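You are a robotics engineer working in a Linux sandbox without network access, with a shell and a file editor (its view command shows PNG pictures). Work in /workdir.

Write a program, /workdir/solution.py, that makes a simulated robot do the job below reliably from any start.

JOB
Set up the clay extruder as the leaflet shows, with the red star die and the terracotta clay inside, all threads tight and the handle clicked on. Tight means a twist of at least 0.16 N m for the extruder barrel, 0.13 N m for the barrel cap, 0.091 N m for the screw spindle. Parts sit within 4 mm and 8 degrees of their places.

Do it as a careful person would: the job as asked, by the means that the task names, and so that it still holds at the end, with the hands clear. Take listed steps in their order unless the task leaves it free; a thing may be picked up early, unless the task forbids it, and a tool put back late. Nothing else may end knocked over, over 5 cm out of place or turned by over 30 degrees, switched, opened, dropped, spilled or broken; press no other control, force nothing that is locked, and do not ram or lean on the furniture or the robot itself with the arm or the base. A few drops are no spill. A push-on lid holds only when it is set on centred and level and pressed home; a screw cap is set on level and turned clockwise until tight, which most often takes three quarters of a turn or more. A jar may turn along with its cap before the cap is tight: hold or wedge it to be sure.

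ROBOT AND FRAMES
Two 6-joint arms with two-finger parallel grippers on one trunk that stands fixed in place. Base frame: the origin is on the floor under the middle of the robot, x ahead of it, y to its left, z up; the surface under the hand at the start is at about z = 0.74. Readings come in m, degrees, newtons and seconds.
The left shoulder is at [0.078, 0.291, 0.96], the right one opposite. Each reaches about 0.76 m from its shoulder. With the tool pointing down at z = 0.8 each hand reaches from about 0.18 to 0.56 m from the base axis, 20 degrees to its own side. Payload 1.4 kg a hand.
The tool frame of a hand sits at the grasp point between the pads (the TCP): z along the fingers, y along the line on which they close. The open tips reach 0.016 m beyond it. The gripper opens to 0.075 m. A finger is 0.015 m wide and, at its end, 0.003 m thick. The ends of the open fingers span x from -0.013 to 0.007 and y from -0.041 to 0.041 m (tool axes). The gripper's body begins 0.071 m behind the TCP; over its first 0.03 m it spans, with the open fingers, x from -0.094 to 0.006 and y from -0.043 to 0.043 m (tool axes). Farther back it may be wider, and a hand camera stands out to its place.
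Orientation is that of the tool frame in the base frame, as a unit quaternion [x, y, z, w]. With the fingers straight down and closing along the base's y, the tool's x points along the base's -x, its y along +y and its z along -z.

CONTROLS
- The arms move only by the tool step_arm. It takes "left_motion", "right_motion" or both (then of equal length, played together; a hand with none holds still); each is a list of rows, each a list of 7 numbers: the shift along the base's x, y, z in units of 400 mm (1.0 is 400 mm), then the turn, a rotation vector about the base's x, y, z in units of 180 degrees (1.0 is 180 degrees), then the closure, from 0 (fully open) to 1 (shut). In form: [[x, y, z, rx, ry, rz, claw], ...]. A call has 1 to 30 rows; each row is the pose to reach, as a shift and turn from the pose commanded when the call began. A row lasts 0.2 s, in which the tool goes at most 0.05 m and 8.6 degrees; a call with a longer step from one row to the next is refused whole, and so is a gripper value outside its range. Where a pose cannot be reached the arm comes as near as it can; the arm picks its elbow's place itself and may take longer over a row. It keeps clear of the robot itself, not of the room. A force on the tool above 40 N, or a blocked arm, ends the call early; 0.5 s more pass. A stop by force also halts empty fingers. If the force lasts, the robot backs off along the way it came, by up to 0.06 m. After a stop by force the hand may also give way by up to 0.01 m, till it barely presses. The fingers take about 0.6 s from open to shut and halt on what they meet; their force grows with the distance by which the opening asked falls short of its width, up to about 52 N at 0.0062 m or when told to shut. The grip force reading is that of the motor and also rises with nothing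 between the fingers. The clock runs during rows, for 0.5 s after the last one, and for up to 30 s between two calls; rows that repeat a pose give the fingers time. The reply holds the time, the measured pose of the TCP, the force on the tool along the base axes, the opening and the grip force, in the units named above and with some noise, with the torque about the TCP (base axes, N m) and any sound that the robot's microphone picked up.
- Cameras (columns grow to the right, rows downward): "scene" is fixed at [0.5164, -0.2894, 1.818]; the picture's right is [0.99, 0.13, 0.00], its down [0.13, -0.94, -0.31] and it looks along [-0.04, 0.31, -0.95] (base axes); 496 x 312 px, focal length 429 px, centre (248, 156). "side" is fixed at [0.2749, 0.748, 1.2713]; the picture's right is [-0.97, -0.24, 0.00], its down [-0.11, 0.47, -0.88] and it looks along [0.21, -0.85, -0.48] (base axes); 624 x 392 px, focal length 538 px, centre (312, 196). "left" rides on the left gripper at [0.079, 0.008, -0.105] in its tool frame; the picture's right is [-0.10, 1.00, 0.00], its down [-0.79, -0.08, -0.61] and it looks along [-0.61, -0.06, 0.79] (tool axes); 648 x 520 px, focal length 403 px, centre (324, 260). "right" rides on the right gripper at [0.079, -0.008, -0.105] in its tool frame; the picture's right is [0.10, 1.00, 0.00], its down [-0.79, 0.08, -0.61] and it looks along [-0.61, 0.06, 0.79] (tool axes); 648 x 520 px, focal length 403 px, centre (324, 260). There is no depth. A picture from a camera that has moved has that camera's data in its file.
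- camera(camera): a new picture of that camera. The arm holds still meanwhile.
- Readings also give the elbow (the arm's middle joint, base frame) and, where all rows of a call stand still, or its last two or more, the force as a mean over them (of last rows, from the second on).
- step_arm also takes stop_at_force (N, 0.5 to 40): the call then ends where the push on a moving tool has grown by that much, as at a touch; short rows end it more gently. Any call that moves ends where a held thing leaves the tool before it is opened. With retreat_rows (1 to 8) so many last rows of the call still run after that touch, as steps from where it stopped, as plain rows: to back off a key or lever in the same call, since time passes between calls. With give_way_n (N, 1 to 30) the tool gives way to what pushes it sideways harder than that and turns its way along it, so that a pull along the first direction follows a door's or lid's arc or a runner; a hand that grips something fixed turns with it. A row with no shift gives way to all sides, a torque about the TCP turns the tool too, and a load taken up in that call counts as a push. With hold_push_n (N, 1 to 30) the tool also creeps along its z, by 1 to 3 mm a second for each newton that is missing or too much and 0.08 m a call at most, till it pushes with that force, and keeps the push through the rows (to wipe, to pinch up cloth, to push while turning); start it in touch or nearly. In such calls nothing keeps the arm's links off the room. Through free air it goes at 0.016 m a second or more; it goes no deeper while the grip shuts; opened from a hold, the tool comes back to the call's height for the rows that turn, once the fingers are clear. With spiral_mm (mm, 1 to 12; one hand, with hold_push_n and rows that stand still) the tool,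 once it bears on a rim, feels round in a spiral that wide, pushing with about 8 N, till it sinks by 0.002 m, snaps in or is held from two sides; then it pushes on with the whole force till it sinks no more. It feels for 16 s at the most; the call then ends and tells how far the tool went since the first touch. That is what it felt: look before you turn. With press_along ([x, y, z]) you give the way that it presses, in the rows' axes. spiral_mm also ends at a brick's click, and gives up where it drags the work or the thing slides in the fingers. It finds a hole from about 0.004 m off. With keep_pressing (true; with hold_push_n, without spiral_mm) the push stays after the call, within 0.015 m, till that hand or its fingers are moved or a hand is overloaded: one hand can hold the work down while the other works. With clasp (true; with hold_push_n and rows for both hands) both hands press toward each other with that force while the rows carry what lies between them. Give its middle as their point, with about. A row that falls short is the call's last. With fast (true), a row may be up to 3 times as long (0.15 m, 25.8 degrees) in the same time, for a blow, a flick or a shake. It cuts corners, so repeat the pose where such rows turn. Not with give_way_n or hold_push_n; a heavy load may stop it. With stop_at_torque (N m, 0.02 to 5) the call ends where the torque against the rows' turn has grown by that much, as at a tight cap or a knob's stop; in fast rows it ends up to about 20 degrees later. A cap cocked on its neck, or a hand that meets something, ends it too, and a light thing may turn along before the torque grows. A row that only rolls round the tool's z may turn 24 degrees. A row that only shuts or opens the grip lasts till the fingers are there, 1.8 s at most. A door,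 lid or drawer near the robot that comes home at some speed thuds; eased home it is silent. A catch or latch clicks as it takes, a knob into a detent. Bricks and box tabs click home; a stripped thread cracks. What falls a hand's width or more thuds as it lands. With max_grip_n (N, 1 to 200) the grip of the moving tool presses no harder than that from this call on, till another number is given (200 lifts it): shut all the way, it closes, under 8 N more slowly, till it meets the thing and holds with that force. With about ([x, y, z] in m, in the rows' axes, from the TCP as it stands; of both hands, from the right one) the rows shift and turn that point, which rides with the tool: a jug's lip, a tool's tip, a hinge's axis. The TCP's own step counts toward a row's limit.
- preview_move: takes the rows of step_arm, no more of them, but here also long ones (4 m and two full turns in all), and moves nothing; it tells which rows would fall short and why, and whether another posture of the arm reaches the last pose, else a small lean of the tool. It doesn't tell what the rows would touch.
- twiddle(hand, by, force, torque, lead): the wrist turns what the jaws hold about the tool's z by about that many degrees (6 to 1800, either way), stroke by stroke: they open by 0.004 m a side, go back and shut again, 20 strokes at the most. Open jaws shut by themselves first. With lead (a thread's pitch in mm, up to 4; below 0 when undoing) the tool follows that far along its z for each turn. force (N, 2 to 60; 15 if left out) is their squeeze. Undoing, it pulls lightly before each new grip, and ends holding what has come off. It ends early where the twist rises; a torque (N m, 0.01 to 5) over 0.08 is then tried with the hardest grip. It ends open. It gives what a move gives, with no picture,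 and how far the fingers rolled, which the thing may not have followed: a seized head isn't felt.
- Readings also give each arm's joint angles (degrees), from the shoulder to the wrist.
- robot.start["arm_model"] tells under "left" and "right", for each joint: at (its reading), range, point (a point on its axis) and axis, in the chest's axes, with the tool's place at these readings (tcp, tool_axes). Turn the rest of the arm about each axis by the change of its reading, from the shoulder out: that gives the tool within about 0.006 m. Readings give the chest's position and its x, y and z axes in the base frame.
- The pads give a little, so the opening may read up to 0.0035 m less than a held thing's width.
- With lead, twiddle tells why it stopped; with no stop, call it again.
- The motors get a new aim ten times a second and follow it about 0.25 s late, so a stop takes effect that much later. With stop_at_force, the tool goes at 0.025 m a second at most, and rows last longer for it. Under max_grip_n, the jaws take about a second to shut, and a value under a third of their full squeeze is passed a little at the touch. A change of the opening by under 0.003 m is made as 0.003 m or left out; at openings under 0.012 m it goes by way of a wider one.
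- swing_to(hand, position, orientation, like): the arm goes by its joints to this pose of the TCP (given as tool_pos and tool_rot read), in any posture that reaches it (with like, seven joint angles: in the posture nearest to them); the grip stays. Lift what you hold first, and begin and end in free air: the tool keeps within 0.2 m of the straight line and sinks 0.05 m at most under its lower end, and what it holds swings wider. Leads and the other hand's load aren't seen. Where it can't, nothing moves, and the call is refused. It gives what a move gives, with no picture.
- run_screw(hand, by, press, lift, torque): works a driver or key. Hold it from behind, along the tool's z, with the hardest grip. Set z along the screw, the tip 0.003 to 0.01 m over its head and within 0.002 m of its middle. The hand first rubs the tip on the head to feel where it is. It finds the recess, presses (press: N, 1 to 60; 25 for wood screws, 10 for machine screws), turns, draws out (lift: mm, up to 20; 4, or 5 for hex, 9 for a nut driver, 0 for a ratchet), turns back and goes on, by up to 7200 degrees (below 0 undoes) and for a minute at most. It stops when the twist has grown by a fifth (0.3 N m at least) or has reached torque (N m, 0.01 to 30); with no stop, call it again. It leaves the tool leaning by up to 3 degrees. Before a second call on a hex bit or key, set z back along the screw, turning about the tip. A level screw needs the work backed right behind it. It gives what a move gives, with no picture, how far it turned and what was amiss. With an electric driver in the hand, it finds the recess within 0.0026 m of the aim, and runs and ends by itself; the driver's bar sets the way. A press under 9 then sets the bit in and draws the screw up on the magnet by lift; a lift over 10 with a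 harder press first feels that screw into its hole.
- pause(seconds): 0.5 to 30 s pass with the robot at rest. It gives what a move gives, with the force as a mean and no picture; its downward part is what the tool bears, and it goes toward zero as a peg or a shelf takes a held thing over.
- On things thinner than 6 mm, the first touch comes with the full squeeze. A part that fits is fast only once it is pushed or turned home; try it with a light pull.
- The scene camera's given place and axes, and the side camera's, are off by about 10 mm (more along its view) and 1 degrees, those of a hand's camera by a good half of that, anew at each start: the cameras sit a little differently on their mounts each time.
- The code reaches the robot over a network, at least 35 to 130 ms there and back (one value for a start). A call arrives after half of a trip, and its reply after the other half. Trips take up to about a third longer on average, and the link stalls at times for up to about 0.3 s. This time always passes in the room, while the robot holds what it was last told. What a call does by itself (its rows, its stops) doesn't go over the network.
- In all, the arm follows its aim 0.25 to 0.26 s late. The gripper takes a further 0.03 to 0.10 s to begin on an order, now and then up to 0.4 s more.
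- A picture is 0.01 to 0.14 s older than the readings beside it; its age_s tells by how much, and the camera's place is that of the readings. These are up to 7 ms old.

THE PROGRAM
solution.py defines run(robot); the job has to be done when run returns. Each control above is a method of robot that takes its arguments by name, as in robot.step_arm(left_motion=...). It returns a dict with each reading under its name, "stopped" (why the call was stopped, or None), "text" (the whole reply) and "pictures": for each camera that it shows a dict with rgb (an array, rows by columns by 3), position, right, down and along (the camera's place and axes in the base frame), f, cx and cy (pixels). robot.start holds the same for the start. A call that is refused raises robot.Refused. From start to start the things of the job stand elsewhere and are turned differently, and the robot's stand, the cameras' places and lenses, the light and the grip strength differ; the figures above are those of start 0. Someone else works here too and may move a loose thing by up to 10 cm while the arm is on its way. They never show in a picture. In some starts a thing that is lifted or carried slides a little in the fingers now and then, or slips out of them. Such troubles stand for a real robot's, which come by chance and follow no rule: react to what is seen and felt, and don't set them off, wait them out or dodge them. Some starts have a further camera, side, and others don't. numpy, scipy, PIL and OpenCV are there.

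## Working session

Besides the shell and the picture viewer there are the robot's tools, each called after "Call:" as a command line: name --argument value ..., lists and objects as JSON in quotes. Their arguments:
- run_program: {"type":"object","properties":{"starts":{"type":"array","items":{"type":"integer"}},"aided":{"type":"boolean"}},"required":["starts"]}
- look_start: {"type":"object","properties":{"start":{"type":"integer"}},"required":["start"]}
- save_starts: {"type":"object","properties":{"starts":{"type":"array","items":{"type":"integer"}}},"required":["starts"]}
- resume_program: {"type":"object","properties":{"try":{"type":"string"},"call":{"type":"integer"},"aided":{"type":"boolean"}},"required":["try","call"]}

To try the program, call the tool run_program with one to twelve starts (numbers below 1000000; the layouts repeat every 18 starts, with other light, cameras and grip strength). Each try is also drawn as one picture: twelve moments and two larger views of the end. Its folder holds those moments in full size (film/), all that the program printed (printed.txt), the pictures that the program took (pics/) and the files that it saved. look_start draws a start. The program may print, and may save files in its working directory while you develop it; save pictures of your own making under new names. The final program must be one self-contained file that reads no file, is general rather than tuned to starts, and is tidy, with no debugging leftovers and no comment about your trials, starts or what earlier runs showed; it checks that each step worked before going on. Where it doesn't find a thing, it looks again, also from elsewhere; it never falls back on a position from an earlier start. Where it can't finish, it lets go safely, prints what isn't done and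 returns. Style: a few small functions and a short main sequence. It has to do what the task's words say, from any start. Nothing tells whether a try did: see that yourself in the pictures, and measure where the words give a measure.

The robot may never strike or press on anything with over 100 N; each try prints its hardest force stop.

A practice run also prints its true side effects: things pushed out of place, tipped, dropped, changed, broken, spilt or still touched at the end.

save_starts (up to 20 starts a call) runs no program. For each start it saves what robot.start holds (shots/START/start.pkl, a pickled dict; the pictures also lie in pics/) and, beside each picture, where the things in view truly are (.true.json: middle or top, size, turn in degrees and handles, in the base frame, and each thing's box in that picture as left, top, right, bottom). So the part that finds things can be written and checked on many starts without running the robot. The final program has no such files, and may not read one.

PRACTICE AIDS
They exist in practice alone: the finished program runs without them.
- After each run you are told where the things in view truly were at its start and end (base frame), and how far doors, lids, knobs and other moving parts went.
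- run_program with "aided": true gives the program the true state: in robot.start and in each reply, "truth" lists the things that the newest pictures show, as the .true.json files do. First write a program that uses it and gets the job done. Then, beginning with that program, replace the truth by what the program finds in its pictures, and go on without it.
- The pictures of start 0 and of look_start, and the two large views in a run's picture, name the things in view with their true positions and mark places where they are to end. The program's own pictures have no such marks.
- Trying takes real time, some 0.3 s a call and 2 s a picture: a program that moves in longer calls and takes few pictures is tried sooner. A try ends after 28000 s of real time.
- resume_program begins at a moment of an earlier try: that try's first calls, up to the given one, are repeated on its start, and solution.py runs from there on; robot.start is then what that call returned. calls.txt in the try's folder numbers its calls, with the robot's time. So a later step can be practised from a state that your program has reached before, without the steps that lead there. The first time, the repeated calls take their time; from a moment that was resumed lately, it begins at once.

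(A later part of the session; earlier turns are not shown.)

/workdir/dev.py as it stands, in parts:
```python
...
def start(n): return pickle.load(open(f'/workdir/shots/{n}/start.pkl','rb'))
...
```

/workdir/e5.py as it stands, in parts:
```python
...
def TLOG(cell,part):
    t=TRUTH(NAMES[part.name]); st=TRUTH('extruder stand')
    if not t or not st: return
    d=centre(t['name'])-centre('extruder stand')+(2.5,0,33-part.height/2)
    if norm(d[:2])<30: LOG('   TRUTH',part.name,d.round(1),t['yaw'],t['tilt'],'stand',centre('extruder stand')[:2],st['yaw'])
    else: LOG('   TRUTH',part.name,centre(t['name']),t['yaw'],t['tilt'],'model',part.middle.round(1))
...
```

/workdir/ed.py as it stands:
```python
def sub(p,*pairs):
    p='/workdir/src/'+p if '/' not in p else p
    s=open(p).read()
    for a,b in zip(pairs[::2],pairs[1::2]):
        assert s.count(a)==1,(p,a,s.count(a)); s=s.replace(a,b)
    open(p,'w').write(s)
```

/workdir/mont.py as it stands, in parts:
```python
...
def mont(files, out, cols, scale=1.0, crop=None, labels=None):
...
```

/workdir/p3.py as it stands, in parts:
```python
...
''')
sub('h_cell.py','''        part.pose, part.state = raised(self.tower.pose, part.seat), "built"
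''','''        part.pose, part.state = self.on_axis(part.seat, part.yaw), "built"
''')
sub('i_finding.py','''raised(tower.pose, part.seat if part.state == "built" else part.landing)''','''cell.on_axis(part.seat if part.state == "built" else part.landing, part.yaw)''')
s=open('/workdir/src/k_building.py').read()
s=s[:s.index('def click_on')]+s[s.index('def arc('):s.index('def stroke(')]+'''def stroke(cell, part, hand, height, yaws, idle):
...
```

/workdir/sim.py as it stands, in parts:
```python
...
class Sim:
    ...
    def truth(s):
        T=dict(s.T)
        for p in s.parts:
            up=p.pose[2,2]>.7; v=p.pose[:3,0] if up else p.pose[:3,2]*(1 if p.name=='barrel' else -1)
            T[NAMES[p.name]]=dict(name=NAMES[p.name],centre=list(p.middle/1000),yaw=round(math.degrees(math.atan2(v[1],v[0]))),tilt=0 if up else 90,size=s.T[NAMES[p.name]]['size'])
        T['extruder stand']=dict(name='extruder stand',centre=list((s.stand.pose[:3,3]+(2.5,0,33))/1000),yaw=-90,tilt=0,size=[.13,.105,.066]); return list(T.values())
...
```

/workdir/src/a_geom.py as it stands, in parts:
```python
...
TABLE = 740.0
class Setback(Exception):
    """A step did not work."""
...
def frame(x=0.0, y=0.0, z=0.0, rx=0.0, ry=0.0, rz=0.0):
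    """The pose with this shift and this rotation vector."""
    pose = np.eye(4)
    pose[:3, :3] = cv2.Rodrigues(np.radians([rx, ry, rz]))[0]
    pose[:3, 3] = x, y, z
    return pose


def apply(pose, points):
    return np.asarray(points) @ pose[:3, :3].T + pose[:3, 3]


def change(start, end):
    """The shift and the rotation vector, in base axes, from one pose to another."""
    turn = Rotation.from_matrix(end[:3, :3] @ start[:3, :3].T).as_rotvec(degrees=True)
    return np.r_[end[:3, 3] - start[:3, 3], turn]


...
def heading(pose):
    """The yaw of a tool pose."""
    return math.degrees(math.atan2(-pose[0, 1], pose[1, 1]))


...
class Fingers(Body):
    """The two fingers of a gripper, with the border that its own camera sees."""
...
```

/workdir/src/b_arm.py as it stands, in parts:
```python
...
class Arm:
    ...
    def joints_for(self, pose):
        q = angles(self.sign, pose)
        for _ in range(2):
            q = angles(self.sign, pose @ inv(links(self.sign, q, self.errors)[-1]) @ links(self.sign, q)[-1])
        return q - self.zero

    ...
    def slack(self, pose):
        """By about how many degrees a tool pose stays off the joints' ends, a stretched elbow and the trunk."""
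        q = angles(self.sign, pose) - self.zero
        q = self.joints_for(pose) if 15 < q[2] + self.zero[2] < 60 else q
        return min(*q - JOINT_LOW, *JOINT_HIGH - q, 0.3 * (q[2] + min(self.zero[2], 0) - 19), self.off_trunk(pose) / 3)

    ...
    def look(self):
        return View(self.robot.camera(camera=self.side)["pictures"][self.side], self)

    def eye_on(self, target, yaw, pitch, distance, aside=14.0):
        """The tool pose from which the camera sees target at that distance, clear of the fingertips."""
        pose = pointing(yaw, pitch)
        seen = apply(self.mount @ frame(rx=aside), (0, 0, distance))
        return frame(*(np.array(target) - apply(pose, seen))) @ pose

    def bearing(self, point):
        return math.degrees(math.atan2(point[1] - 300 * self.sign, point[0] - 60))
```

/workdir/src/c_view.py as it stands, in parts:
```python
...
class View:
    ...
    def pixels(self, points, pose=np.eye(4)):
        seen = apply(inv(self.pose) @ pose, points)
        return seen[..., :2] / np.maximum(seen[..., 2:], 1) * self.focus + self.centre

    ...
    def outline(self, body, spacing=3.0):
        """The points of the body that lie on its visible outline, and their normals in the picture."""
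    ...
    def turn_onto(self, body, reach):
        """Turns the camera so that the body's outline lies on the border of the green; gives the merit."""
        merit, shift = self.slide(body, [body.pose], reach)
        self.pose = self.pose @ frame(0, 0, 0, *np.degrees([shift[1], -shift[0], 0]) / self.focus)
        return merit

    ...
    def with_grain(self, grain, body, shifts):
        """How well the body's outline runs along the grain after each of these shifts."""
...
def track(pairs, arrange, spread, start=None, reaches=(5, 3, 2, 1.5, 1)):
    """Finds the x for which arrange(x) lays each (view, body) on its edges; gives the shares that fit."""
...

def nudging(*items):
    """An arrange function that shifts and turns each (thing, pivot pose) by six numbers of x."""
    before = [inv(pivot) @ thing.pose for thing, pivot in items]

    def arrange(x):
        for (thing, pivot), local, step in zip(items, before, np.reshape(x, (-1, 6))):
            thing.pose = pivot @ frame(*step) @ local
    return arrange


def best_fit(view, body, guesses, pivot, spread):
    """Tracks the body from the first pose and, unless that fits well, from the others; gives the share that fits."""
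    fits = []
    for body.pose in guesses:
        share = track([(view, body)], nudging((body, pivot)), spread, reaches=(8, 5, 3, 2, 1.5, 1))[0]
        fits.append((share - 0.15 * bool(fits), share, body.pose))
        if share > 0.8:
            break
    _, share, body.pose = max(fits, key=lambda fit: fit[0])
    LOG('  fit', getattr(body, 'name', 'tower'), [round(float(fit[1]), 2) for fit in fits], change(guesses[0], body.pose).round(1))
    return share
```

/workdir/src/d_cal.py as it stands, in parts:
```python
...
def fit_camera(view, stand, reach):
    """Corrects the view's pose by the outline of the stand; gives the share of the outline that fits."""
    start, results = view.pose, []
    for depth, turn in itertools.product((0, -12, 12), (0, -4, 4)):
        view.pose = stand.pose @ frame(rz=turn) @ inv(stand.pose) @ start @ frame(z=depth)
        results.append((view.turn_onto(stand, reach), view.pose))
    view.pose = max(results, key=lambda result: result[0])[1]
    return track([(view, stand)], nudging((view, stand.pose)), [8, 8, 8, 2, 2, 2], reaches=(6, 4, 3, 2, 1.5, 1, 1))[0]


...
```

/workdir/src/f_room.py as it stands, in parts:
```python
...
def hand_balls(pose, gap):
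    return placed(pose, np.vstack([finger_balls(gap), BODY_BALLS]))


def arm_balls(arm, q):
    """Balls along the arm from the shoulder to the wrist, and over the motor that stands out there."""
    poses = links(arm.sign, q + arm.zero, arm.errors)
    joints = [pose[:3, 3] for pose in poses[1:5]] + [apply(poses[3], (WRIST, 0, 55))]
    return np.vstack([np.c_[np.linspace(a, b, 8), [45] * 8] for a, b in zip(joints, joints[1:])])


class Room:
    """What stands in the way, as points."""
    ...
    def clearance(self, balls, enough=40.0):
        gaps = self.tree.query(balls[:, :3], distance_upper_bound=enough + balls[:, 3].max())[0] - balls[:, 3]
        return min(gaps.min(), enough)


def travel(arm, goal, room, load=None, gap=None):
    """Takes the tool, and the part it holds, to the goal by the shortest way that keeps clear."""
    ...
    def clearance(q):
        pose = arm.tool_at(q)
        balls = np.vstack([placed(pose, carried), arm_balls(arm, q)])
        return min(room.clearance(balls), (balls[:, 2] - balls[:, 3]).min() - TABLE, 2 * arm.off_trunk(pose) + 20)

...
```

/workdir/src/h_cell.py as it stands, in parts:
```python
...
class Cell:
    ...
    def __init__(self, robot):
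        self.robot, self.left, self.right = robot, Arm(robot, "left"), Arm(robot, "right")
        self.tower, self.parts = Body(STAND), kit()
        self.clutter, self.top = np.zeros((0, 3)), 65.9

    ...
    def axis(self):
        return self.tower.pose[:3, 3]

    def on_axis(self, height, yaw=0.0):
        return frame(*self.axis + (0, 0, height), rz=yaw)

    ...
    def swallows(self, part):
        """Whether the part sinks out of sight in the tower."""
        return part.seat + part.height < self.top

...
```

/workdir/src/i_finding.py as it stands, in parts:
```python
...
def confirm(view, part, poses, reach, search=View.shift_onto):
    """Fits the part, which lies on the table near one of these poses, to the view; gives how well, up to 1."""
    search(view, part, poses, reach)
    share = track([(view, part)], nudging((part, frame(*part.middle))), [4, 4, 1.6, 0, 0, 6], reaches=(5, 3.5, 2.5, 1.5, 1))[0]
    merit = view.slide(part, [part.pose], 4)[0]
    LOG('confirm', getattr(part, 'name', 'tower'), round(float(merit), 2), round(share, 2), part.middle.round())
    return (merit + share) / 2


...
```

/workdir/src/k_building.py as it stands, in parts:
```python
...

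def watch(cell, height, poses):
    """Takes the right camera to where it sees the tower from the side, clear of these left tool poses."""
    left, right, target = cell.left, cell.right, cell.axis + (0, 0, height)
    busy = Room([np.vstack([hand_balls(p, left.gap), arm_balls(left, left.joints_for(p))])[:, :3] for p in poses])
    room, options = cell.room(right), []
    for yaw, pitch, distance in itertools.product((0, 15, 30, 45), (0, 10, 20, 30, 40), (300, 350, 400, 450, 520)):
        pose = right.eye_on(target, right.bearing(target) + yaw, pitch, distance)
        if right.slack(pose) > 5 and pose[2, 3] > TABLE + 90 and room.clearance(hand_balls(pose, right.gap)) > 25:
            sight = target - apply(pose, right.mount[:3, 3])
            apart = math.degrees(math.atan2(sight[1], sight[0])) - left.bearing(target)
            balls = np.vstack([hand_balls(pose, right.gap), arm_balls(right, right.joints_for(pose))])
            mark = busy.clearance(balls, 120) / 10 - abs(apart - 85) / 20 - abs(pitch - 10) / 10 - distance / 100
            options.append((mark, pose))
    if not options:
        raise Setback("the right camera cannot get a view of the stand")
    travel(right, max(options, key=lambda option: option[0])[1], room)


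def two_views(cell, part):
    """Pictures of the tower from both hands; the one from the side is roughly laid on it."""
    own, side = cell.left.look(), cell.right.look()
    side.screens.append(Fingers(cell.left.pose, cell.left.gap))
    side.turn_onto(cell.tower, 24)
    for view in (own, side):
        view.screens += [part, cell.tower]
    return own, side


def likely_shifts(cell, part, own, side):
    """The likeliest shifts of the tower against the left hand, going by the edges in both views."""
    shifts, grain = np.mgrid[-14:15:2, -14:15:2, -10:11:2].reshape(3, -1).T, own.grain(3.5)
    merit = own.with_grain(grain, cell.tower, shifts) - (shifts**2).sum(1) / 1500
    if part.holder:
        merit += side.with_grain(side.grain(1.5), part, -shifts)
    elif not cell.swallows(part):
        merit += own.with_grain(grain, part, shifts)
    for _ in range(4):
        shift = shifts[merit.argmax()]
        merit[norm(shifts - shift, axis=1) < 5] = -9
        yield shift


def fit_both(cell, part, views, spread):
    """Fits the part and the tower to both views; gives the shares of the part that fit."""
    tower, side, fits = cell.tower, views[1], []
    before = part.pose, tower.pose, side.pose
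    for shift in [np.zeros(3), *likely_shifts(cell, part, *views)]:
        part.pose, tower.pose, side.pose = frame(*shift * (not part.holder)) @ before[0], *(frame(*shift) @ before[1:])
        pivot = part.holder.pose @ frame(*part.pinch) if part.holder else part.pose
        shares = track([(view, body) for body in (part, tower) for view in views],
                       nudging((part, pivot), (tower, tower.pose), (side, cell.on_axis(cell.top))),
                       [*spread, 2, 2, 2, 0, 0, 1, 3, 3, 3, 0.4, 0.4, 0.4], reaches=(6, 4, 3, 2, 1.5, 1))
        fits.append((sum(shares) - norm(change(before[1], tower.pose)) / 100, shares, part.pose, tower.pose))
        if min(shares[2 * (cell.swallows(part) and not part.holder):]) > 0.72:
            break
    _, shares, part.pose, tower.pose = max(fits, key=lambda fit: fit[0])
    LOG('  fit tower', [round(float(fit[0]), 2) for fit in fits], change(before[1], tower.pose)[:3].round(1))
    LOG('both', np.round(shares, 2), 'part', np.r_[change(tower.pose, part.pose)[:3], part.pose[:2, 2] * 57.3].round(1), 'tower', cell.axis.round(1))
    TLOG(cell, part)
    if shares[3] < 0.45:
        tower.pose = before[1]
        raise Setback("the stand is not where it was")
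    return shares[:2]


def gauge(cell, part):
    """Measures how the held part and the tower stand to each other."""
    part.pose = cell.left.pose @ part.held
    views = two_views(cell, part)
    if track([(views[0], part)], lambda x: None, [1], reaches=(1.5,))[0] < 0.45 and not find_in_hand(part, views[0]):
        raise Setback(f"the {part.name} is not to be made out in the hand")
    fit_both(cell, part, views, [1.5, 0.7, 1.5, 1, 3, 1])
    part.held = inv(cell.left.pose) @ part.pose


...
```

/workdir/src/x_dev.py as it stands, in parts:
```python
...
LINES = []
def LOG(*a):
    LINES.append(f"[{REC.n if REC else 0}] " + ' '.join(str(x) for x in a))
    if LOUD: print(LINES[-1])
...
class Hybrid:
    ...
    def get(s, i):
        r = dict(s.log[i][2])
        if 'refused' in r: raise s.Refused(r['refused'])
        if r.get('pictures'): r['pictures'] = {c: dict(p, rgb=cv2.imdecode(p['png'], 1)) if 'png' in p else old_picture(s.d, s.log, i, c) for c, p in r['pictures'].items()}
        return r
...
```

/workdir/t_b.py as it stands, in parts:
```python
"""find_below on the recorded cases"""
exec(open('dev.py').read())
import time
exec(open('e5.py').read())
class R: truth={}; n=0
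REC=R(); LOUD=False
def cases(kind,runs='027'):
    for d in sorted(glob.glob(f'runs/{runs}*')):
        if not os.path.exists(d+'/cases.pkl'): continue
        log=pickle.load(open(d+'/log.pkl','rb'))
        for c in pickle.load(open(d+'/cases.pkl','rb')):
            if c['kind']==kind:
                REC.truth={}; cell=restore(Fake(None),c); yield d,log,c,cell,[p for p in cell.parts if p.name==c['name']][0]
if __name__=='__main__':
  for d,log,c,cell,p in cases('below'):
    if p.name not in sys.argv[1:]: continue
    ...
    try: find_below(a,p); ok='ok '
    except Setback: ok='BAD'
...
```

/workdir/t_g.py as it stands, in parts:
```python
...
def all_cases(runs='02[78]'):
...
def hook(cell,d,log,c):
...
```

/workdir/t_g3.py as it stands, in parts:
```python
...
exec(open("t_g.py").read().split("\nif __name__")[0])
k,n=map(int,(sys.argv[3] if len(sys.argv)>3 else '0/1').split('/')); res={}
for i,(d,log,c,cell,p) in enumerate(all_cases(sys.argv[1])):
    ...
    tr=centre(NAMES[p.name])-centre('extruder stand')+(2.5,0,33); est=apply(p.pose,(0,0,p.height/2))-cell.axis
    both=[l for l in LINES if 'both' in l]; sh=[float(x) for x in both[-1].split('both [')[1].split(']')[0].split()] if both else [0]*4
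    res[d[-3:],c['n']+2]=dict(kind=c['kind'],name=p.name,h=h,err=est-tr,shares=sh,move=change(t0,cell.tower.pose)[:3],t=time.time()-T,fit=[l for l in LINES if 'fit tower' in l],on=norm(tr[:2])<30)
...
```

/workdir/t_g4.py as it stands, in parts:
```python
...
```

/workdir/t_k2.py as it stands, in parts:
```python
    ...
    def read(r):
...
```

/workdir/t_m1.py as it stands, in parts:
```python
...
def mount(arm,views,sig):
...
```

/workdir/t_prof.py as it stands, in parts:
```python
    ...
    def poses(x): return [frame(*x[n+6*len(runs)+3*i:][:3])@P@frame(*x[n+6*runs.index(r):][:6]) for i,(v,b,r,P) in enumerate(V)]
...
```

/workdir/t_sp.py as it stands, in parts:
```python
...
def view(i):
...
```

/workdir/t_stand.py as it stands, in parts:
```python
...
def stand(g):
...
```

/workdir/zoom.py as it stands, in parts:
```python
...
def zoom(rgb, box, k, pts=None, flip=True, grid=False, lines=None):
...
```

```bash
cd /workdir; n=$(grep -n "PICK spindle" /tmp/sim/lines3.txt | head -1 | cut -d: -f1); sed -n "$n,\$p" /tmp/sim/lines3.txt | grep -v "missed\|settle \[" | head -40 | cut -c1-200; cat /tmp/collect.out | grep 028_
```

```text
[375] PICK spindle left 0.57 90 Hold(x=0, z=59, width=26, twist=20) 52 t 637.6
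[378] confirm spindle 0.82 1.0 [542. 302. 753.]
[378] confirm spindle 0.82 1.0 [542. 302. 753.]
[378]    TRUTH spindle [544. 302. 753.] 62 90 model [542.  302.3 753.2]
[378]   pregrasp [ 0.4 -0.1 -0.2  0.  -0.   0.2]
[380]   miss [ 0.   0.1  0.  -0.   0.   0. ]
[381]   gap 25.0
[383]   fit spindle [0.25, 0.24, 0.24, 0.22, 0.24, 0.05, 0.25, 0.22] [-1.2  0.2  4.8  3.5 -0.5 -0.1]
[383]    TRUTH spindle [543.83 302.02 798.22] 62 90 model [535.6 304.4 798.2]
[383] CHECKPOINT spindle_held 383 t 654.4
[388]   fit spindle [0.21, 0.2, 0.23, 0.21, 0.24, 0.05, 0.24, 0.18] [-5.5 -2.8  0.3 -1.3  5.  -0. ]
[388] SETBACK the spindle is not to be made out in the hand
[391]   fit spindle [0.23, 0.21, 0.27, 0.22, 0.25, 0.05, 0.24, 0.18] [-1.2  0.1  5.   3.7 -0.5 -0.1]
[394]   laid [-0.  0. -1.  0. -0.  0.] [0, 0, 0]
[422] stand [(np.float32(0.83), array([507., 151.]), 0), (np.float32(0.78), array([508., 149.]), 0)]
[422] confirm handle 0.93 0.97 [394. -65. 752.]
[422] confirm handle 0.93 0.97 [393. -65. 752.]
[422] confirm handle 0.91 0.98 [394. -65. 752.]
[422] find handle [(0.86, 394, -65)]
[422] confirm spindle 0.87 1.0 [542. 302. 753.]
[422] confirm spindle 0.83 1.0 [542. 302. 753.]
[422] confirm spindle 0.9 1.0 [542. 302. 753.]
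[422] confirm spindle 0.17 0.22 [510. 303. 753.]
[422] confirm spindle 0.35 0.29 [517. 300. 754.]
[422] confirm spindle 0.0 0.1 [466. 343. 753.]
[422] confirm spindle 0.0 0.17 [588.  11. 754.]
[422] confirm spindle 0.01 0.05 [613. -34. 753.]
[422] confirm spindle 0.02 0.0 [632.  24. 753.]
[422] find spindle [(0.85, 561, 337), (0.17, 489, 328), (0.04, 628, 12)]
[422] CHECKPOINT survey422 422 t 720.9
[422] PICK spindle left 0.57 90 Hold(x=0, z=59, width=26, twist=20) 52 t 711.7
[424] confirm spindle 0.82 1.0 [542. 302. 753.]
[424] confirm spindle 0.82 1.0 [542. 302. 753.]
[424]    TRUTH spindle [544.   301.88 753.2 ] 62 90 model [542.  302.1 753.3]
[424]   pregrasp [-0.1 -0.1  0.1  0.  -0.   0.1]
[426]   miss [ 0.   0.1 -0.  -0.   0.   0. ]
[427]   gap 25.0
[429]   fit spindle [0.24, 0.29, 0.22, 0.22, 0.23, 0.06, 0.22, 0.22] [-0.9 -0.   5.7  4.4 -0.6 -0.3]
[429]    TRUTH spindle [543.84 301.9  798.42] 62 90 model [535.5 304.2 798.3]
[429] CHECKPOINT spindle_held 429 t 732.3
028_start124 16 138
028_start121 56 615
028_start115 30 404
028_start122 78 624
028_start117 65 617
028_start119 67 565
028_start123 64 578
```

```bash
cd /workdir; pkill -f collect.py; export OMP_NUM_THREADS=1; (SINK=1 timeout 570 python3 t_g3.py '02[78]' new 0/2 & SINK=1 timeout 570 python3 t_g3.py '02[78]' new 1/2; wait); python3 t_g4.py new
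```

```text
new 428 bad 45 own tower share 0.868 rms [0.76, 0.89, 9.6] t 1.67
108 130 m bar [0.84, 0.98, 0.07, 0.8] err[ 1.   1.2 -1. ] mv[-2.8 -0.5  3.6] 
108 194 m bar [0.85, 0.89, 0.0, 0.79] err[-0.9 -0.5  1.2] mv[ 2.  -1.8 -1.7] 
108 226 m cla [0.39, 0.17, 0.93, 0.88] err[ 2.1  0.3 55.2] mv[-0.9 -0.3 -0.9] None
108 256 m pis [0.14, 0.27, 0.92, 0.83] err[ 1.  -0.8 11.3] mv[-1.9  0.5  0.6] None
108 625 g spi [0.71, 0.74, 0.78, 0.91] err[ 2.9  3.1 -0.6] mv[ 1.8 -2.1  0.3] 
109 258 m cla [0.29, 0.2, 0.92, 0.84] err[ 3.3 -0.4 55. ] mv[-1.2 -0.6 -0.2] None
109 291 m pis [0.33, 0.12, 0.92, 0.89] err[ 1.7  2.4 15.4] mv[-1.  -1.1 -0.6] None
109 672 g han [0.44, 0.48, 0.79, 0.94] err[-0.4 -2.   3.3] mv[ 0.2 -0.  -1.6] 
110 115 g bar [0.67, 0.96, 0.0, 0.88] err[-0.5 -8.6  4.5] mv[ 0.1  7.7 -5.9] 
110 130 m bar [0.66, 0.89, 0.0, 0.86] err[-1.2 -2.8  1.5] mv[ 5.9  8.6 -1. ] 
110 187 m bar [0.87, 0.87, 0.0, 0.47] err[-1.4  1.1  0.7] mv[-4.4  0.1 -0.5] 
110 193 m bar [0.96, 0.88, 0.0, 0.63] err[-0.3 -1.3  1.3] mv[ 6.1 11.  -1.6] 
110 223 m cla [0.11, 0.04, 0.8, 0.95] err[ 1.1 -0.4 58.4] mv[ 0.  -1.2 -0.4] None
110 256 m pis [0.66, 0.67, 0.84, 0.93] err[-1.5 -1.7  8.9] mv[0.7 1.9 2.5] None
110 482 g spi [0.82, 0.94, 0.0, 0.93] err[ 1.7  4.4 -1.1] mv[-2.6 -6.1 -3.6] 
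110 485 g spi [0.77, 1.0, 0.0, 0.9] err[-1.4 -4.   3.8] mv[ 1.   4.4 -9.1] 
111 221 m cla [0.2, 0.17, 0.88, 0.94] err[ 1.7  1.8 55.3] mv[-0.2 -0.7 -0.1] None
111 382 m pis [0.67, 0.33, 0.88, 0.95] err[0.2 0.2 8.8] mv[-0.6  0.3  0.2] None
112 232 m cla [0.41, 0.15, 0.97, 0.93] err[-3.3 -3.  56. ] mv[ 0.2  0.8 -0.8] None
112 259 m pis [0.31, 0.33, 0.92, 0.94] err[-1.1 -1.2 12.1] mv[0.4 1.7 0.5] None
113 186 m bar [0.81, 0.85, 0.0, 0.82] err[-0.7 -0.7  0.7] mv[-0.4  1.5  2. ] 
113 240 m bar [0.91, 0.84, 0.13, 0.79] err[ 0.1 -0.2  0.9] mv[ 0.6 -2.3 -0.8] 
113 267 m cla [0.34, 0.04, 0.86, 0.93] err[-1.   1.6 56.4] mv[ 0.1 -0.7 -0. ] None
113 298 m pis [0.47, 0.11, 0.85, 0.82] err[-0.6 -1.7 17.5] mv[0.1 1.8 0.2] None
115 220 g cla [0.93, 0.0, 0.87, 0.8] err[-2.1  1.5 -0.8] mv[-0.7 -1.4 -0.3] 
115 226 m cla [0.59, 0.21, 0.96, 0.79] err[ 0.7  2.8 54.3] mv[0.2 0.3 0.7] None
115 260 m pis [0.79, 0.67, 0.88, 0.8] err[-2.  -0.8  9.3] mv[0.3 1.4 0.3] None
117 249 m cla [0.29, 0.17, 0.88, 0.84] err[ 0.9 -0.7 54.1] mv[-0.5  1.1 -0. ] None
117 282 m pis [0.21, 0.2, 0.96, 0.79] err[ 1.1  0.8 14.1] mv[-0.6  0.  -0.9] None
117 435 g spi [0.76, 0.78, 0.96, 0.86] err[1.9 0.5 2.6] mv[ 4.   1.7 -0.3] 
119 130 m bar [0.99, 0.98, 0.0, 0.84] err[-1.4 -1.7  1.7] mv[1.6 2.6 1.7] 
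119 204 m bar [0.89, 0.93, 0.13, 0.8] err[-0.9 -0.6  0. ] mv[-0.3 -0.  -1.2] 
119 230 m cla [0.2, 0.08, 0.87, 0.88] err[-0.4  0.1 56.4] mv[-0.7 -0.4 -1.1] None
119 259 m pis [0.51, 0.16, 0.81, 0.94] err[-2.4 -2.1 17.7] mv[ 0.2  1.8 -0.6] None
121 227 m cla [0.37, 0.15, 0.8, 0.91] err[-1.5 -2.5 53.1] mv[0.9 1.4 0.2] None
121 254 m pis [0.15, 0.22, 0.95, 0.89] err[ 1.3 -0.2 17.1] mv[-0.6  0.7  0.9] None
122 154 m bar [0.79, 0.94, 0.0, 0.79] err[-1.2 -2.4  1.8] mv[ 7.5  6.2 -1.5] 
122 230 m bar [0.86, 0.64, 0.0, 0.78] err[-0.4 -2.3 -2.3] mv[-0.5  1.5  1.6] 
122 256 m cla [0.58, 0.22, 0.91, 0.84] err[-0.2 -0.2 53.4] mv[-0.1  0.9  0.4] None
122 295 m pis [0.47, 0.24, 0.96, 0.86] err[ 0.4 -0.4 17.4] mv[-0.   0.7 -0.3] None
122 469 g spi [0.84, 0.85, 0.54, 0.9] err[ 1.2  8.  -4.3] mv[-2.6 -6.8  4.6] 
122 487 m spi [0.83, 0.84, 0.0, 0.94] err[-0.6 -0.6  1.8] mv[-0.5 -0.6  1.5] 
123 199 m bar [0.9, 0.87, 0.0, 0.85] err[ 0.5 -0.9  0. ] mv[ 1.  -1.4 -2.1] 
123 228 m cla [0.32, 0.15, 0.96, 0.89] err[ 0.3 -1.5 55. ] mv[-0.2  0.2 -0.4] None
123 255 m pis [0.34, 0.21, 0.88, 0.91] err[ 0.4  1.7 18.6] mv[-0.4 -0.3 -0.5] None
```

```bash
cd /workdir; export OMP_NUM_THREADS=1; python3 t_g.py 110:115 110:482 110:485 122:469 110:130 122:487; for c in "110 482" "110 485" "122 469" "110 115"; do set -- $c; grep -h "^\[$2\]" runs/02[78]_start$1/lines.txt | cut -c1-170; done
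```

```text
110 113 gauge barrel 0 243
110 480 gauge spindle 0 231
110 483 gauge spindle 0 234
122 467 gauge spindle 0 211
110 128 measure barrel 0 192
122 485 measure spindle 0 154
[482]   fit tower [0.0, 0.0, 0.0, 0.0, 0.0, 0.0, 0.0] [ 0. -0.  0. -0. -0. -0.]
[482]   fit spindle [0.68, 0.36, 0.39, 0.63, 0.77, 0.4, 0.32, 0.44] [ 0.8 -0.2  0.3  0.1 -1.2 -0. ]
[482] both [0.83 0.71 0.   0.93] part [ -2.    3.9 176.   -1.9  -2.5] tower [509.  251.6 739.1]
[482]    TRUTH spindle [ -2.5   4.  180.5] -151.0 4 stand [507. 251.] -97.0
[485]   fit tower [0.0, 0.0, 0.0, 0.0, 0.0, 0.0, 0.0] [ 0. -0. -0. -0.  0.  0.]
[485]   fit spindle [0.76, 0.42, 0.31, 0.63, 0.71, 0.5, 0.38, 0.58] [-0.3  0.2 -0.7  0.2 -0.3 -0.1]
[485] both [0.77 0.78 0.   0.87] part [ -1.7   2.4 170.9   0.7  -0.8] tower [508.6 251.2 737.7]
[485]    TRUTH spindle [ -1.5   1.  174.5] -151.0 2 stand [507. 251.] -97.0
[485] settle [ 2.54 -2.73 -0.27 -0.58 -0.71 -0.07] 3.85
[469]   fit tower [0.0, 0.0, 0.0, 0.64, 0.0, 0.0, 0.2] [0. 0. 0. 0. 0. 0.]
[469]   fit spindle [0.83] [ 0.5  0.2  0.5  0.3 -0.3 -0.1]
[469] both [0.83 0.86 0.   0.92] part [ -4.    3.4 175.7   1.7  -1.8] tower [507.2 150.7 740.5]
[469]    TRUTH spindle [ -2.5   1.  175.5] 21.0 3 stand [512. 150.] -90.0
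[115]   fit tower [0.0, 0.0, 0.0, 0.0, 0.0, 0.0, 0.12] [ 0.  0.  0. -0.  0. -0.]
[115] both [0.72 0.71 0.   0.89] part [-5.2  0.7 84.4  1.9 -0.1] tower [513.6 250.6 737.9]
[115]    TRUTH barrel [-3.5  1.  84.5] 163.0 2 stand [513. 250.] -90.0
```

View /workdir/o.png

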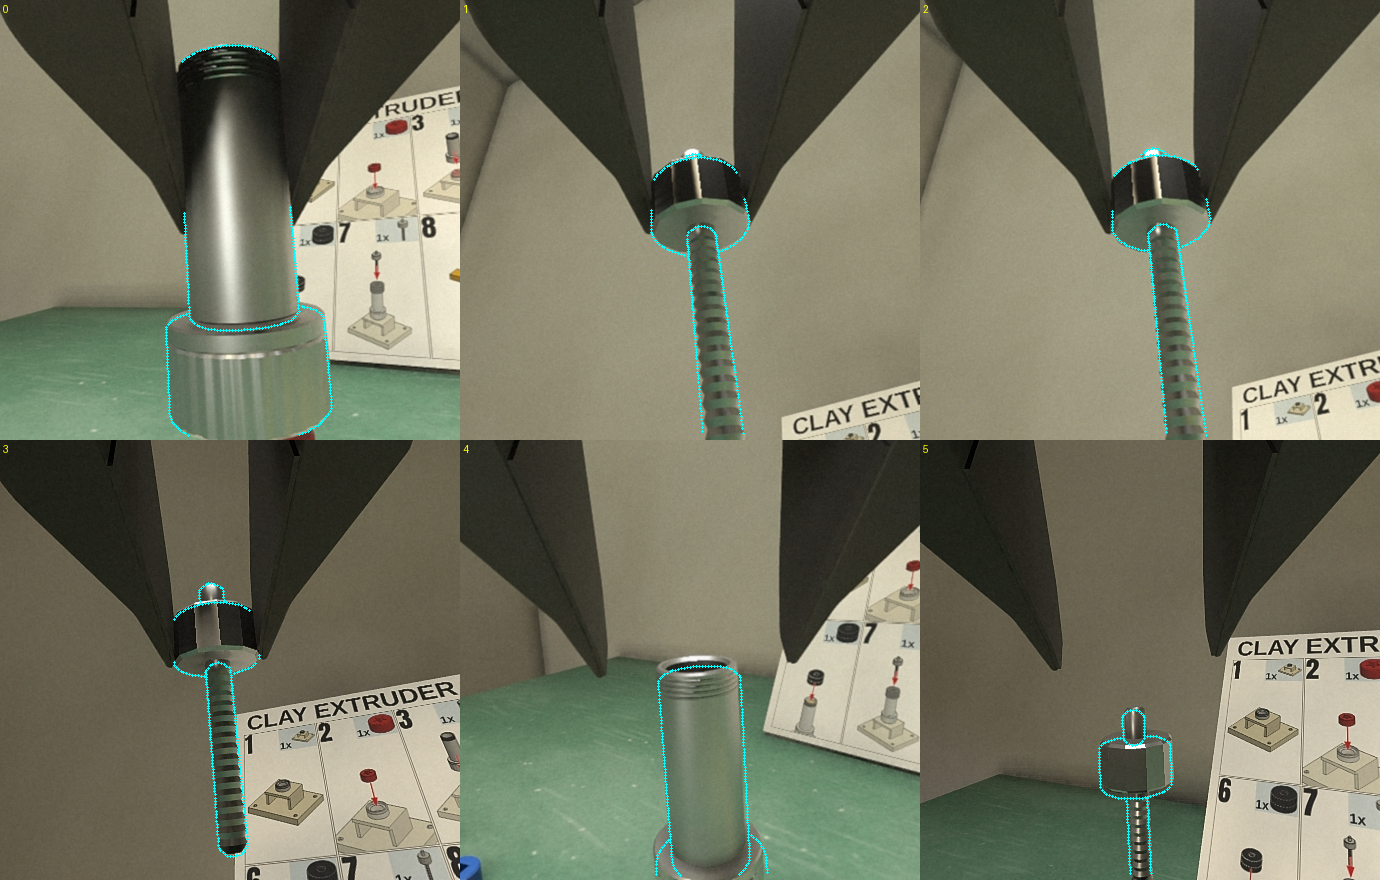

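```bash
cd /workdir; grep -n "nudging(" src/*.py; python3 - <<'E'
from ed import sub
s=open('src/c_view.py').read()
a=s.index('def nudging'); b=s.index('def best_fit')
s=s[:a]+'''def nudging(*groups):
    """An arrange function that shifts and turns the things of each (pivot pose, things...) by six numbers of x."""
    before = {thing: thing.pose for _, *things in groups for thing in things}

    def arrange(x):
        for thing, thing.pose in before.items():
            for (pivot, *things), step in zip(groups, np.reshape(x, (-1, 6))):
                if thing in things:
                    thing.pose = pivot @ frame(*step) @ inv(pivot) @ thing.pose
    return arrange


'''+s[b:]
s=s.replace('nudging((body, pivot))','nudging((pivot, body))')
open('src/c_view.py','w').write(s)
sub('d_cal.py','nudging((view, stand.pose))','nudging((stand.pose, view))')
sub('i_finding.py','nudging((part, frame(*part.middle)))','nudging((frame(*part.middle), part))')
s=open('src/k_building.py').read()
a=s.index('def watch'); b=s.index('def gauge')
s=s[:a]+'''def watch(cell, height, poses):
    """Takes the right camera to where it sees the tower from the side, clear of these left tool poses.

    A second such post, at an angle to the first, is kept in mind.
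    """
    left, right, target = cell.left, cell.right, cell.axis + (0, 0, height)
    busy = Room([np.vstack([hand_balls(p, left.gap), arm_balls(left, left.joints_for(p))])[:, :3] for p in poses])
    room, options = cell.room(right), []
    for yaw, pitch, distance in itertools.product(range(-15, 61, 15), range(0, 41, 10), (300, 350, 400, 450, 520)):
        pose = right.eye_on(target, right.bearing(target) + yaw, pitch, distance)
        if right.slack(pose) > 5 and pose[2, 3] > TABLE + 90 and room.clearance(hand_balls(pose, right.gap)) > 25:
            sight = target - apply(pose, right.mount[:3, 3])
            apart = math.degrees(math.atan2(sight[1], sight[0])) - left.bearing(target)
            balls = np.vstack([hand_balls(pose, right.gap), arm_balls(right, right.joints_for(pose))])
            mark = busy.clearance(balls, 120) / 10 - abs(apart - 85) / 20 - abs(pitch - 10) / 10 - distance / 100
            options.append((mark, apart, pose))
    if not options:
        raise Setback("the right camera cannot get a view of the stand")
    first = max(options, key=lambda option: option[0])
    second = max(options, key=lambda option: option[0] + min(abs(option[1] - first[1]), 45) / 6)
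    cell.posts = [first[2], second[2]]
    LOG('  posts', np.round(first[:2], 1), np.round(second[:2], 1))
    travel(right, cell.posts[0], room)


def tower_views(cell, part):
    """Pictures from the left hand and from the side; from both posts, if the left hand's misses the tower."""
    views = [cell.left.look(), cell.right.look()]
    views[0].screens += [part, cell.tower]
    if part.holder and len(views[0].outline(cell.tower)[0]) < 40:
        cell.posts.reverse()
        travel(cell.right, cell.posts[0], cell.room(cell.right))
        views.append(cell.right.look())
    for side in views[1:]:
        side.screens.append(Fingers(cell.left.pose, cell.left.gap))
        side.turn_onto(cell.tower, 24)
        side.screens += [part, cell.tower]
    return views


def likely_shifts(cell, part, own, *sides):
    """The likeliest shifts of the tower against the left hand, going by the edges in all the views."""
    shifts, grain = np.mgrid[-14:15:2, -14:15:2, -10:11:2].reshape(3, -1).T, own.grain(3.5)
    merit = own.with_grain(grain, cell.tower, shifts) - (shifts**2).sum(1) / 1500
    if part.holder:
        merit += sum(side.with_grain(side.grain(1.5), part, -shifts) for side in sides)
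    elif not cell.swallows(part):
        merit += own.with_grain(grain, part, shifts)
    for _ in range(4):
        shift = shifts[merit.argmax()]
        merit[norm(shifts - shift, axis=1) < 5] = -9
        yield shift


def fit_tower(cell, part, views, spread):
    """Fits the part and the tower to the views; gives the shares of the part's outline that fit."""
    tower, sides, before, fits = cell.tower, views[1:], cell.tower.pose, []
    arrange = nudging((cell.left.pose @ frame(*part.pinch) if part.holder else part.pose, part),
                      *[(cell.on_axis(cell.top), side) for side in sides],
                      (cell.on_axis(0), tower, *sides, *[part] * (not part.holder)))
    spread = [*spread, *[3, 3, 3, 0.4, 0.4, 0.4] * len(sides), 2, 2, 2, 0, 0, 1]
    for shift in [(0, 0, 0), *likely_shifts(cell, part, *views)]:
        shares = np.reshape(track([(view, body) for body in (part, tower) for view in views], arrange, spread,
                                  [0] * (len(spread) - 6) + [*shift, 0, 0, 0], (6, 4, 3, 2, 1.5, 1)), (2, -1))
        fits.append((shares.sum() - norm(change(before, tower.pose)) / 60, shares, part.pose, tower.pose))
        if shares.min() > 0.72:
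            break
    _, shares, part.pose, tower.pose = max(fits, key=lambda fit: fit[0])
    LOG('  fit tower', [round(float(fit[0]), 2) for fit in fits], change(before, tower.pose)[:3].round(1))
    LOG('both', np.round(shares.ravel(), 2), 'part', np.r_[change(tower.pose, part.pose)[:3], part.pose[:2, 2] * 57.3].round(1), 'tower', cell.axis.round(1))
    TLOG(cell, part)
    if shares[1, 1:].max() < 0.45:
        tower.pose = before
        raise Setback("the stand is not where it was")
    return shares[0]


'''+s[b:]
s=s.replace('two_views(','tower_views(').replace('fit_both(','fit_tower(')
open('src/k_building.py','w').write(s)
sub('h_cell.py',"self.clutter, self.top = np.zeros((0, 3)), 65.9","self.clutter, self.top, self.posts = np.zeros((0, 3)), 65.9, []")
sub('./t_g3.py',"k,n=map(int","_tv=tower_views\ndef tower_views(cell,part):\n    global travel; travel=lambda *a:None; cell.posts=[0,0]; cell.room=lambda *a:0; return _tv(cell,part)[:2]\nk,n=map(int")
E
python3 build.py e5.py m8.py; export OMP_NUM_THREADS=1; (timeout 570 python3 t_g3.py '02[78]' n2 0/2 & timeout 570 python3 t_g3.py '02[78]' n2 1/2; wait); python3 t_g4.py new n2
```

```text
src/c_view.py:193:def nudging(*items):
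src/c_view.py:207:        share = track([(view, body)], nudging((body, pivot)), spread, reaches=(8, 5, 3, 2, 1.5, 1))[0]
src/d_cal.py:29:    return track([(view, stand)], nudging((view, stand.pose)), [8, 8, 8, 2, 2, 2], reaches=(6, 4, 3, 2, 1.5, 1, 1))[0]
src/i_finding.py:55:    share = track([(view, part)], nudging((part, frame(*part.middle))), [4, 4, 1.6, 0, 0, 6], reaches=(5, 3.5, 2.5, 1.5, 1))[0]
src/k_building.py:56:                       nudging((part, pivot), (tower, tower.pose), (side, cell.on_axis(cell.top))),
new 404 bad 21 own tower share 0.867 rms [0.69, 0.84, 0.92] t 1.72
n2 404 bad 23 own tower share 0.869 rms [0.67, 0.6, 0.88] t 1.76
108 130 m bar [0.84, 0.98, 0.07, 0.8] err[ 1.   1.2 -1. ] mv[-2.8 -0.5  3.6]  | [0.9, 0.98, 0.13, 0.79] err[-1.  -0.7  0.9] mv[-0.2  1.6  1.2] 
108 194 m bar [0.85, 0.89, 0.0, 0.79] err[-0.9 -0.5  1.2] mv[ 2.  -1.8 -1.7]  | [0.86, 0.91, 0.0, 0.81] err[-0.6 -0.3  0.9] mv[ 1.2 -1.8 -1.2] 
108 625 g spi [0.71, 0.74, 0.78, 0.91] err[ 2.9  3.1 -0.6] mv[ 1.8 -2.1  0.3]  | [0.75, 0.84, 0.59, 0.93] err[ 2.6  1.9 -0.5] mv[ 2.  -1.   0.1] 
109 672 g han [0.44, 0.48, 0.79, 0.94] err[-0.4 -2.   3.3] mv[ 0.2 -0.  -1.6]  | [0.4, 0.46, 0.82, 0.95] err[-0.3 -1.9  2.8] mv[ 0.2 -0.1 -1.6] 
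110 115 g bar [0.67, 0.96, 0.0, 0.88] err[-0.5 -8.6  4.5] mv[ 0.1  7.7 -5.9]  | [0.69, 0.73, 0.0, 0.89] err[ 0.3 -1.2  0.4] mv[-0.7  0.3 -1.8] 
110 130 m bar [0.66, 0.89, 0.0, 0.86] err[-1.2 -2.8  1.5] mv[ 5.9  8.6 -1. ]  | [0.85, 1.0, 0.0, 0.8] err[-0.5 -0.3  0.9] mv[2.2 3.3 3. ] 
110 187 m bar [0.87, 0.87, 0.0, 0.47] err[-1.4  1.1  0.7] mv[-4.4  0.1 -0.5]  | [0.87, 0.87, 0.0, 0.46] err[-1.2  1.   0.5] mv[-4.6  0.1 -0.3] 
110 193 m bar [0.96, 0.88, 0.0, 0.63] err[-0.3 -1.3  1.3] mv[ 6.1 11.  -1.6]  | [0.84, 0.91, 0.0, 0.62] err[-0.1  2.2 -0.7] mv[5.8 7.4 0.5] 
110 482 g spi [0.82, 0.94, 0.0, 0.93] err[ 1.7  4.4 -1.1] mv[-2.6 -6.1 -3.6]  | [0.84, 0.76, 0.0, 0.93] err[-0.5 -1.2 -3.8] mv[-0.1 -0.4 -0.7] 
110 485 g spi [0.77, 1.0, 0.0, 0.9] err[-1.4 -4.   3.8] mv[ 1.   4.4 -9.1]  | [0.71, 0.76, 0.0, 0.9] err[ 0.4  0.9 -4. ] mv[-0.6 -0.4 -1.1] 
113 186 m bar [0.81, 0.85, 0.0, 0.82] err[-0.7 -0.7  0.7] mv[-0.4  1.5  2. ]  | [0.81, 0.85, 0.0, 0.84] err[-0.8 -0.6  0.6] mv[-0.2  1.4  2.1] 
113 240 m bar [0.91, 0.84, 0.13, 0.79] err[ 0.1 -0.2  0.9] mv[ 0.6 -2.3 -0.8]  | [0.88, 0.81, 0.13, 0.78] err[ 0.3 -0.4  0.9] mv[ 0.2 -2.2 -0.7] 
115 220 g cla [0.93, 0.0, 0.87, 0.8] err[-2.1  1.5 -0.8] mv[-0.7 -1.4 -0.3]  | [0.94, 0.0, 0.9, 0.84] err[-1.8  1.3 -1.3] mv[-1.1 -1.1  0.1] 
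117 435 g spi [0.76, 0.78, 0.96, 0.86] err[1.9 0.5 2.6] mv[ 4.   1.7 -0.3]  | [0.84, 0.72, 0.98, 0.85] err[2.1 0.6 2.5] mv[ 3.8  1.7 -0.2] 
117 438 g spi [0.75, 0.78, 1.0, 0.87] err[1.9 0.3 1.6] mv[-2.1  0.2  0.5]  | [0.74, 0.86, 0.8, 0.85] err[ 0.7 -0.2  3. ] mv[ 1.2  0.9 -0.4] 
119 130 m bar [0.99, 0.98, 0.0, 0.84] err[-1.4 -1.7  1.7] mv[1.6 2.6 1.7]  | [0.99, 0.98, 0.0, 0.88] err[-0.8 -0.8  1.2] mv[1.  1.7 2.3] 
119 204 m bar [0.89, 0.93, 0.13, 0.8] err[-0.9 -0.6  0. ] mv[-0.3 -0.  -1.2]  | [0.84, 0.91, 0.13, 0.82] err[-0.7 -0.5 -0.1] mv[-0.4 -0.2 -1.2] 
122 154 m bar [0.79, 0.94, 0.0, 0.79] err[-1.2 -2.4  1.8] mv[ 7.5  6.2 -1.5]  | [0.75, 0.94, 0.0, 0.74] err[ 0.3 -0.4  0.4] mv[5.9 4.  0.1] 
122 230 m bar [0.86, 0.64, 0.0, 0.78] err[-0.4 -2.3 -2.3] mv[-0.5  1.5  1.6]  | [0.86, 0.66, 0.0, 0.77] err[-0.7 -1.2 -2.3] mv[0.  0.5 1.6] 
122 250 g cla [1.0, 0.13, 0.87, 0.89] err[-1.5  0.8 -0.7] mv[ 0.3 -0.5  0.8]  | [0.95, 0.07, 0.86, 0.95] err[-3.   1.4  0.9] mv[ 0.9 -0.8 -0.3] 
122 289 g pis [0.88, 0.0, 0.88, 0.85] err[-1.5  0.3 -1.2] mv[-1.2 -0.6  0. ]  | [0.87, 0.0, 0.92, 0.86] err[-2.9  0.7 -1.4] mv[ 0.3 -1.1  0.3] 
122 469 g spi [0.84, 0.85, 0.54, 0.9] err[ 1.2  8.  -4.3] mv[-2.6 -6.8  4.6]  | [0.83, 0.85, 0.58, 0.93] err[ 0.9  7.7 -4.2] mv[-2.3 -6.5  4.6] 
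122 487 m spi [0.83, 0.84, 0.0, 0.94] err[-0.6 -0.6  1.8] mv[-0.5 -0.6  1.5]  | [0.84, 0.84, 0.0, 0.91] err[-0.7 -0.8  2. ] mv[-0.8 -0.6  1.4] 
123 199 m bar [0.9, 0.87, 0.0, 0.85] err[ 0.5 -0.9  0. ] mv[ 1.  -1.4 -2.1]  | [0.88, 0.87, 0.0, 0.85] err[ 0.6 -0.8 -0.2] mv[-0.1 -1.7 -1.6] 
```

```bash
cd /workdir; python3 - <<'E'
from ed import sub
sub('k_building.py','''    for shift in [(0, 0, 0), *likely_shifts(cell, part, *views)]:
        shares = np.reshape(track([(view, body) for body in (part, tower) for view in views], arrange, spread,
                                  [0] * (len(spread) - 6) + [*shift, 0, 0, 0], (6, 4, 3, 2, 1.5, 1)), (2, -1))
        fits.append((shares.sum() - norm(change(before, tower.pose)) / 60, shares, part.pose, tower.pose))
        if shares.min() > 0.72:
            break
''','''    pairs = [(view, part) for view in views] + [(view, tower) for view in views if len(view.outline(tower)[0]) > 15]
    for shift in [(0, 0, 0), *likely_shifts(cell, part, *views)]:
        shares = track(pairs, arrange, spread, [0] * (len(spread) - 6) + [*shift, 0, 0, 0], (6, 4, 3, 2, 1.5, 1))
        fits.append((sum(shares) - norm(change(before, tower.pose)) / 60, shares, part.pose, tower.pose))
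        if min(shares) > 0.78:
            break
''','np.round(shares.ravel(), 2)','np.round(shares, 2)','if shares[1, 1:].max() < 0.45:','if max(shares[-len(sides):]) < 0.45:','return shares[0]','return shares[:len(views)]')
sub('./t_g3.py',"if both else [0]*4","if both else [0]*4; sh=sh if len(sh)==4 else [*sh[:2],1,sh[2]]")
E
cat > t_g5.py <<'E'
exec(open("t_g.py").read().split("\nif __name__")[0])
want={tuple(a.split(':')) for a in sys.argv[1:]}; ims=[]
_tv=tower_views; V=[]
def tower_views(cell,part):
    global travel; travel=lambda *a:None; cell.posts=[0,0]; cell.room=lambda *a:0; V[:]=_tv(cell,part)[:2]; return V
_t=track
def track(pairs,arrange,spread,start=None,reaches=(5,3,2,1.5,1)):
    r=_t(pairs,arrange,spread,start,reaches)
    if len(pairs)>2: print('   start',start[-6:-3],np.round(r,2),(p.pose[:3,3]-cell.axis).round(1),cell.axis)
    return r
for d,log,c,cell,p in all_cases():
    if (d[-3:],str(c['n']+2)) not in want: continue
    hook(cell,d,log,c); REC.truth=dict(c['truth']); REC.truth.update({t['name']:t for k_ in(1,2) for t in log[c['n']+k_][2].get('truth') or []}); LINES.clear()
    p.level=c.get('height',0); p.yaw=c.get('yaw',heading(cell.left.pose)); (measure if c['kind']=='measure' else gauge)(cell,p); print('\n'.join(LINES))
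    v=V[1]; b=v.pixels(v.outline(p)[0],p.pose); a=v.pixels(v.outline(cell.tower)[0],cell.tower.pose); m=v.pixels(p.middle).astype(int)
    ims.append(zoom(v.rgb,(m[0]-60,m[1]-70,m[0]+60,m[1]+70),5,[(a,(255,255,0)),(b,(0,255,255))],flip=True))
mont(ims,'o.png',3)
E
OMP_NUM_THREADS=1 python3 t_g5.py 110:485 117:438
```

```text
   start [0, 0, 0] [0.67 0.71 0.87] [ -1.4   2.8 170.9] [508.42 251.   737.67]
   start [np.int64(-2), np.int64(-2), np.int64(-4)] [0.67 0.76 0.89] [ -1.5   2.7 170.5] [508.48 251.17 738.06]
   start [np.int64(0), np.int64(4), np.int64(-4)] [0.71 0.76 0.9 ] [ -1.5   2.8 170.5] [508.41 251.18 738.03]
   start [np.int64(-4), np.int64(-6), np.int64(0)] [0.71 0.76 0.88] [ -1.5   2.7 170.5] [508.41 251.19 738.04]
   start [np.int64(0), np.int64(4), np.int64(-10)] [0.7  0.76 0.86] [ -1.4   2.9 170.9] [508.36 251.01 737.64]
[0]   fit spindle [0.73, 0.22, 0.22, 0.57, 0.68, 0.48, 0.37, 0.52] [ 0.   0.1 -0.7  0.1 -0.5 -0. ]
[0]   fit tower [2.22, 2.3, 2.35, 2.33, 2.3] [-0.6 -0.4 -1.1]
[0] both [0.71 0.76 0.9 ] part [ -1.5   2.8 170.5   0.5  -1.2] tower [508.4 251.2 738. ]
[0]    TRUTH spindle [ -1.5   1.  174.5] -151.0 2 stand [507. 251.] -97.0
   start [0, 0, 0] [0.66 0.96 0.71 0.84] [ -2.6  -0.7 169.3] [564.49 108.57 737.91]
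   start [np.int64(0), np.int64(0), np.int64(0)] [0.66 0.96 0.71 0.84] [ -2.6  -0.7 169.3] [564.49 108.57 737.91]
   start [np.int64(4), np.int64(4), np.int64(-2)] [0.74 0.86 0.8  0.85] [ -3.1  -1.1 169.5] [565.05 108.97 737.72]
   start [np.int64(2), np.int64(2), np.int64(6)] [0.88 0.7  0.3  0.86] [ -4.1  -1.  162.3] [563.44 108.52 744.61]
   start [np.int64(-6), np.int64(0), np.int64(2)] [0.76 0.87 0.91 0.85] [ -3.2  -0.7 168.8] [563.62 108.45 738.16]
[0]   fit tower [3.15, 3.15, 3.23, 2.63, 3.39] [-0.3  0.4 -0. ]
[0] both [0.76 0.87 0.91 0.85] part [ -3.2  -0.7 168.8   1.6  -0. ] tower [563.6 108.4 738.2]
[0]    TRUTH spindle [ -3.5  -1.  166.5] 149.0 0 stand [563. 100.] -90.0
```

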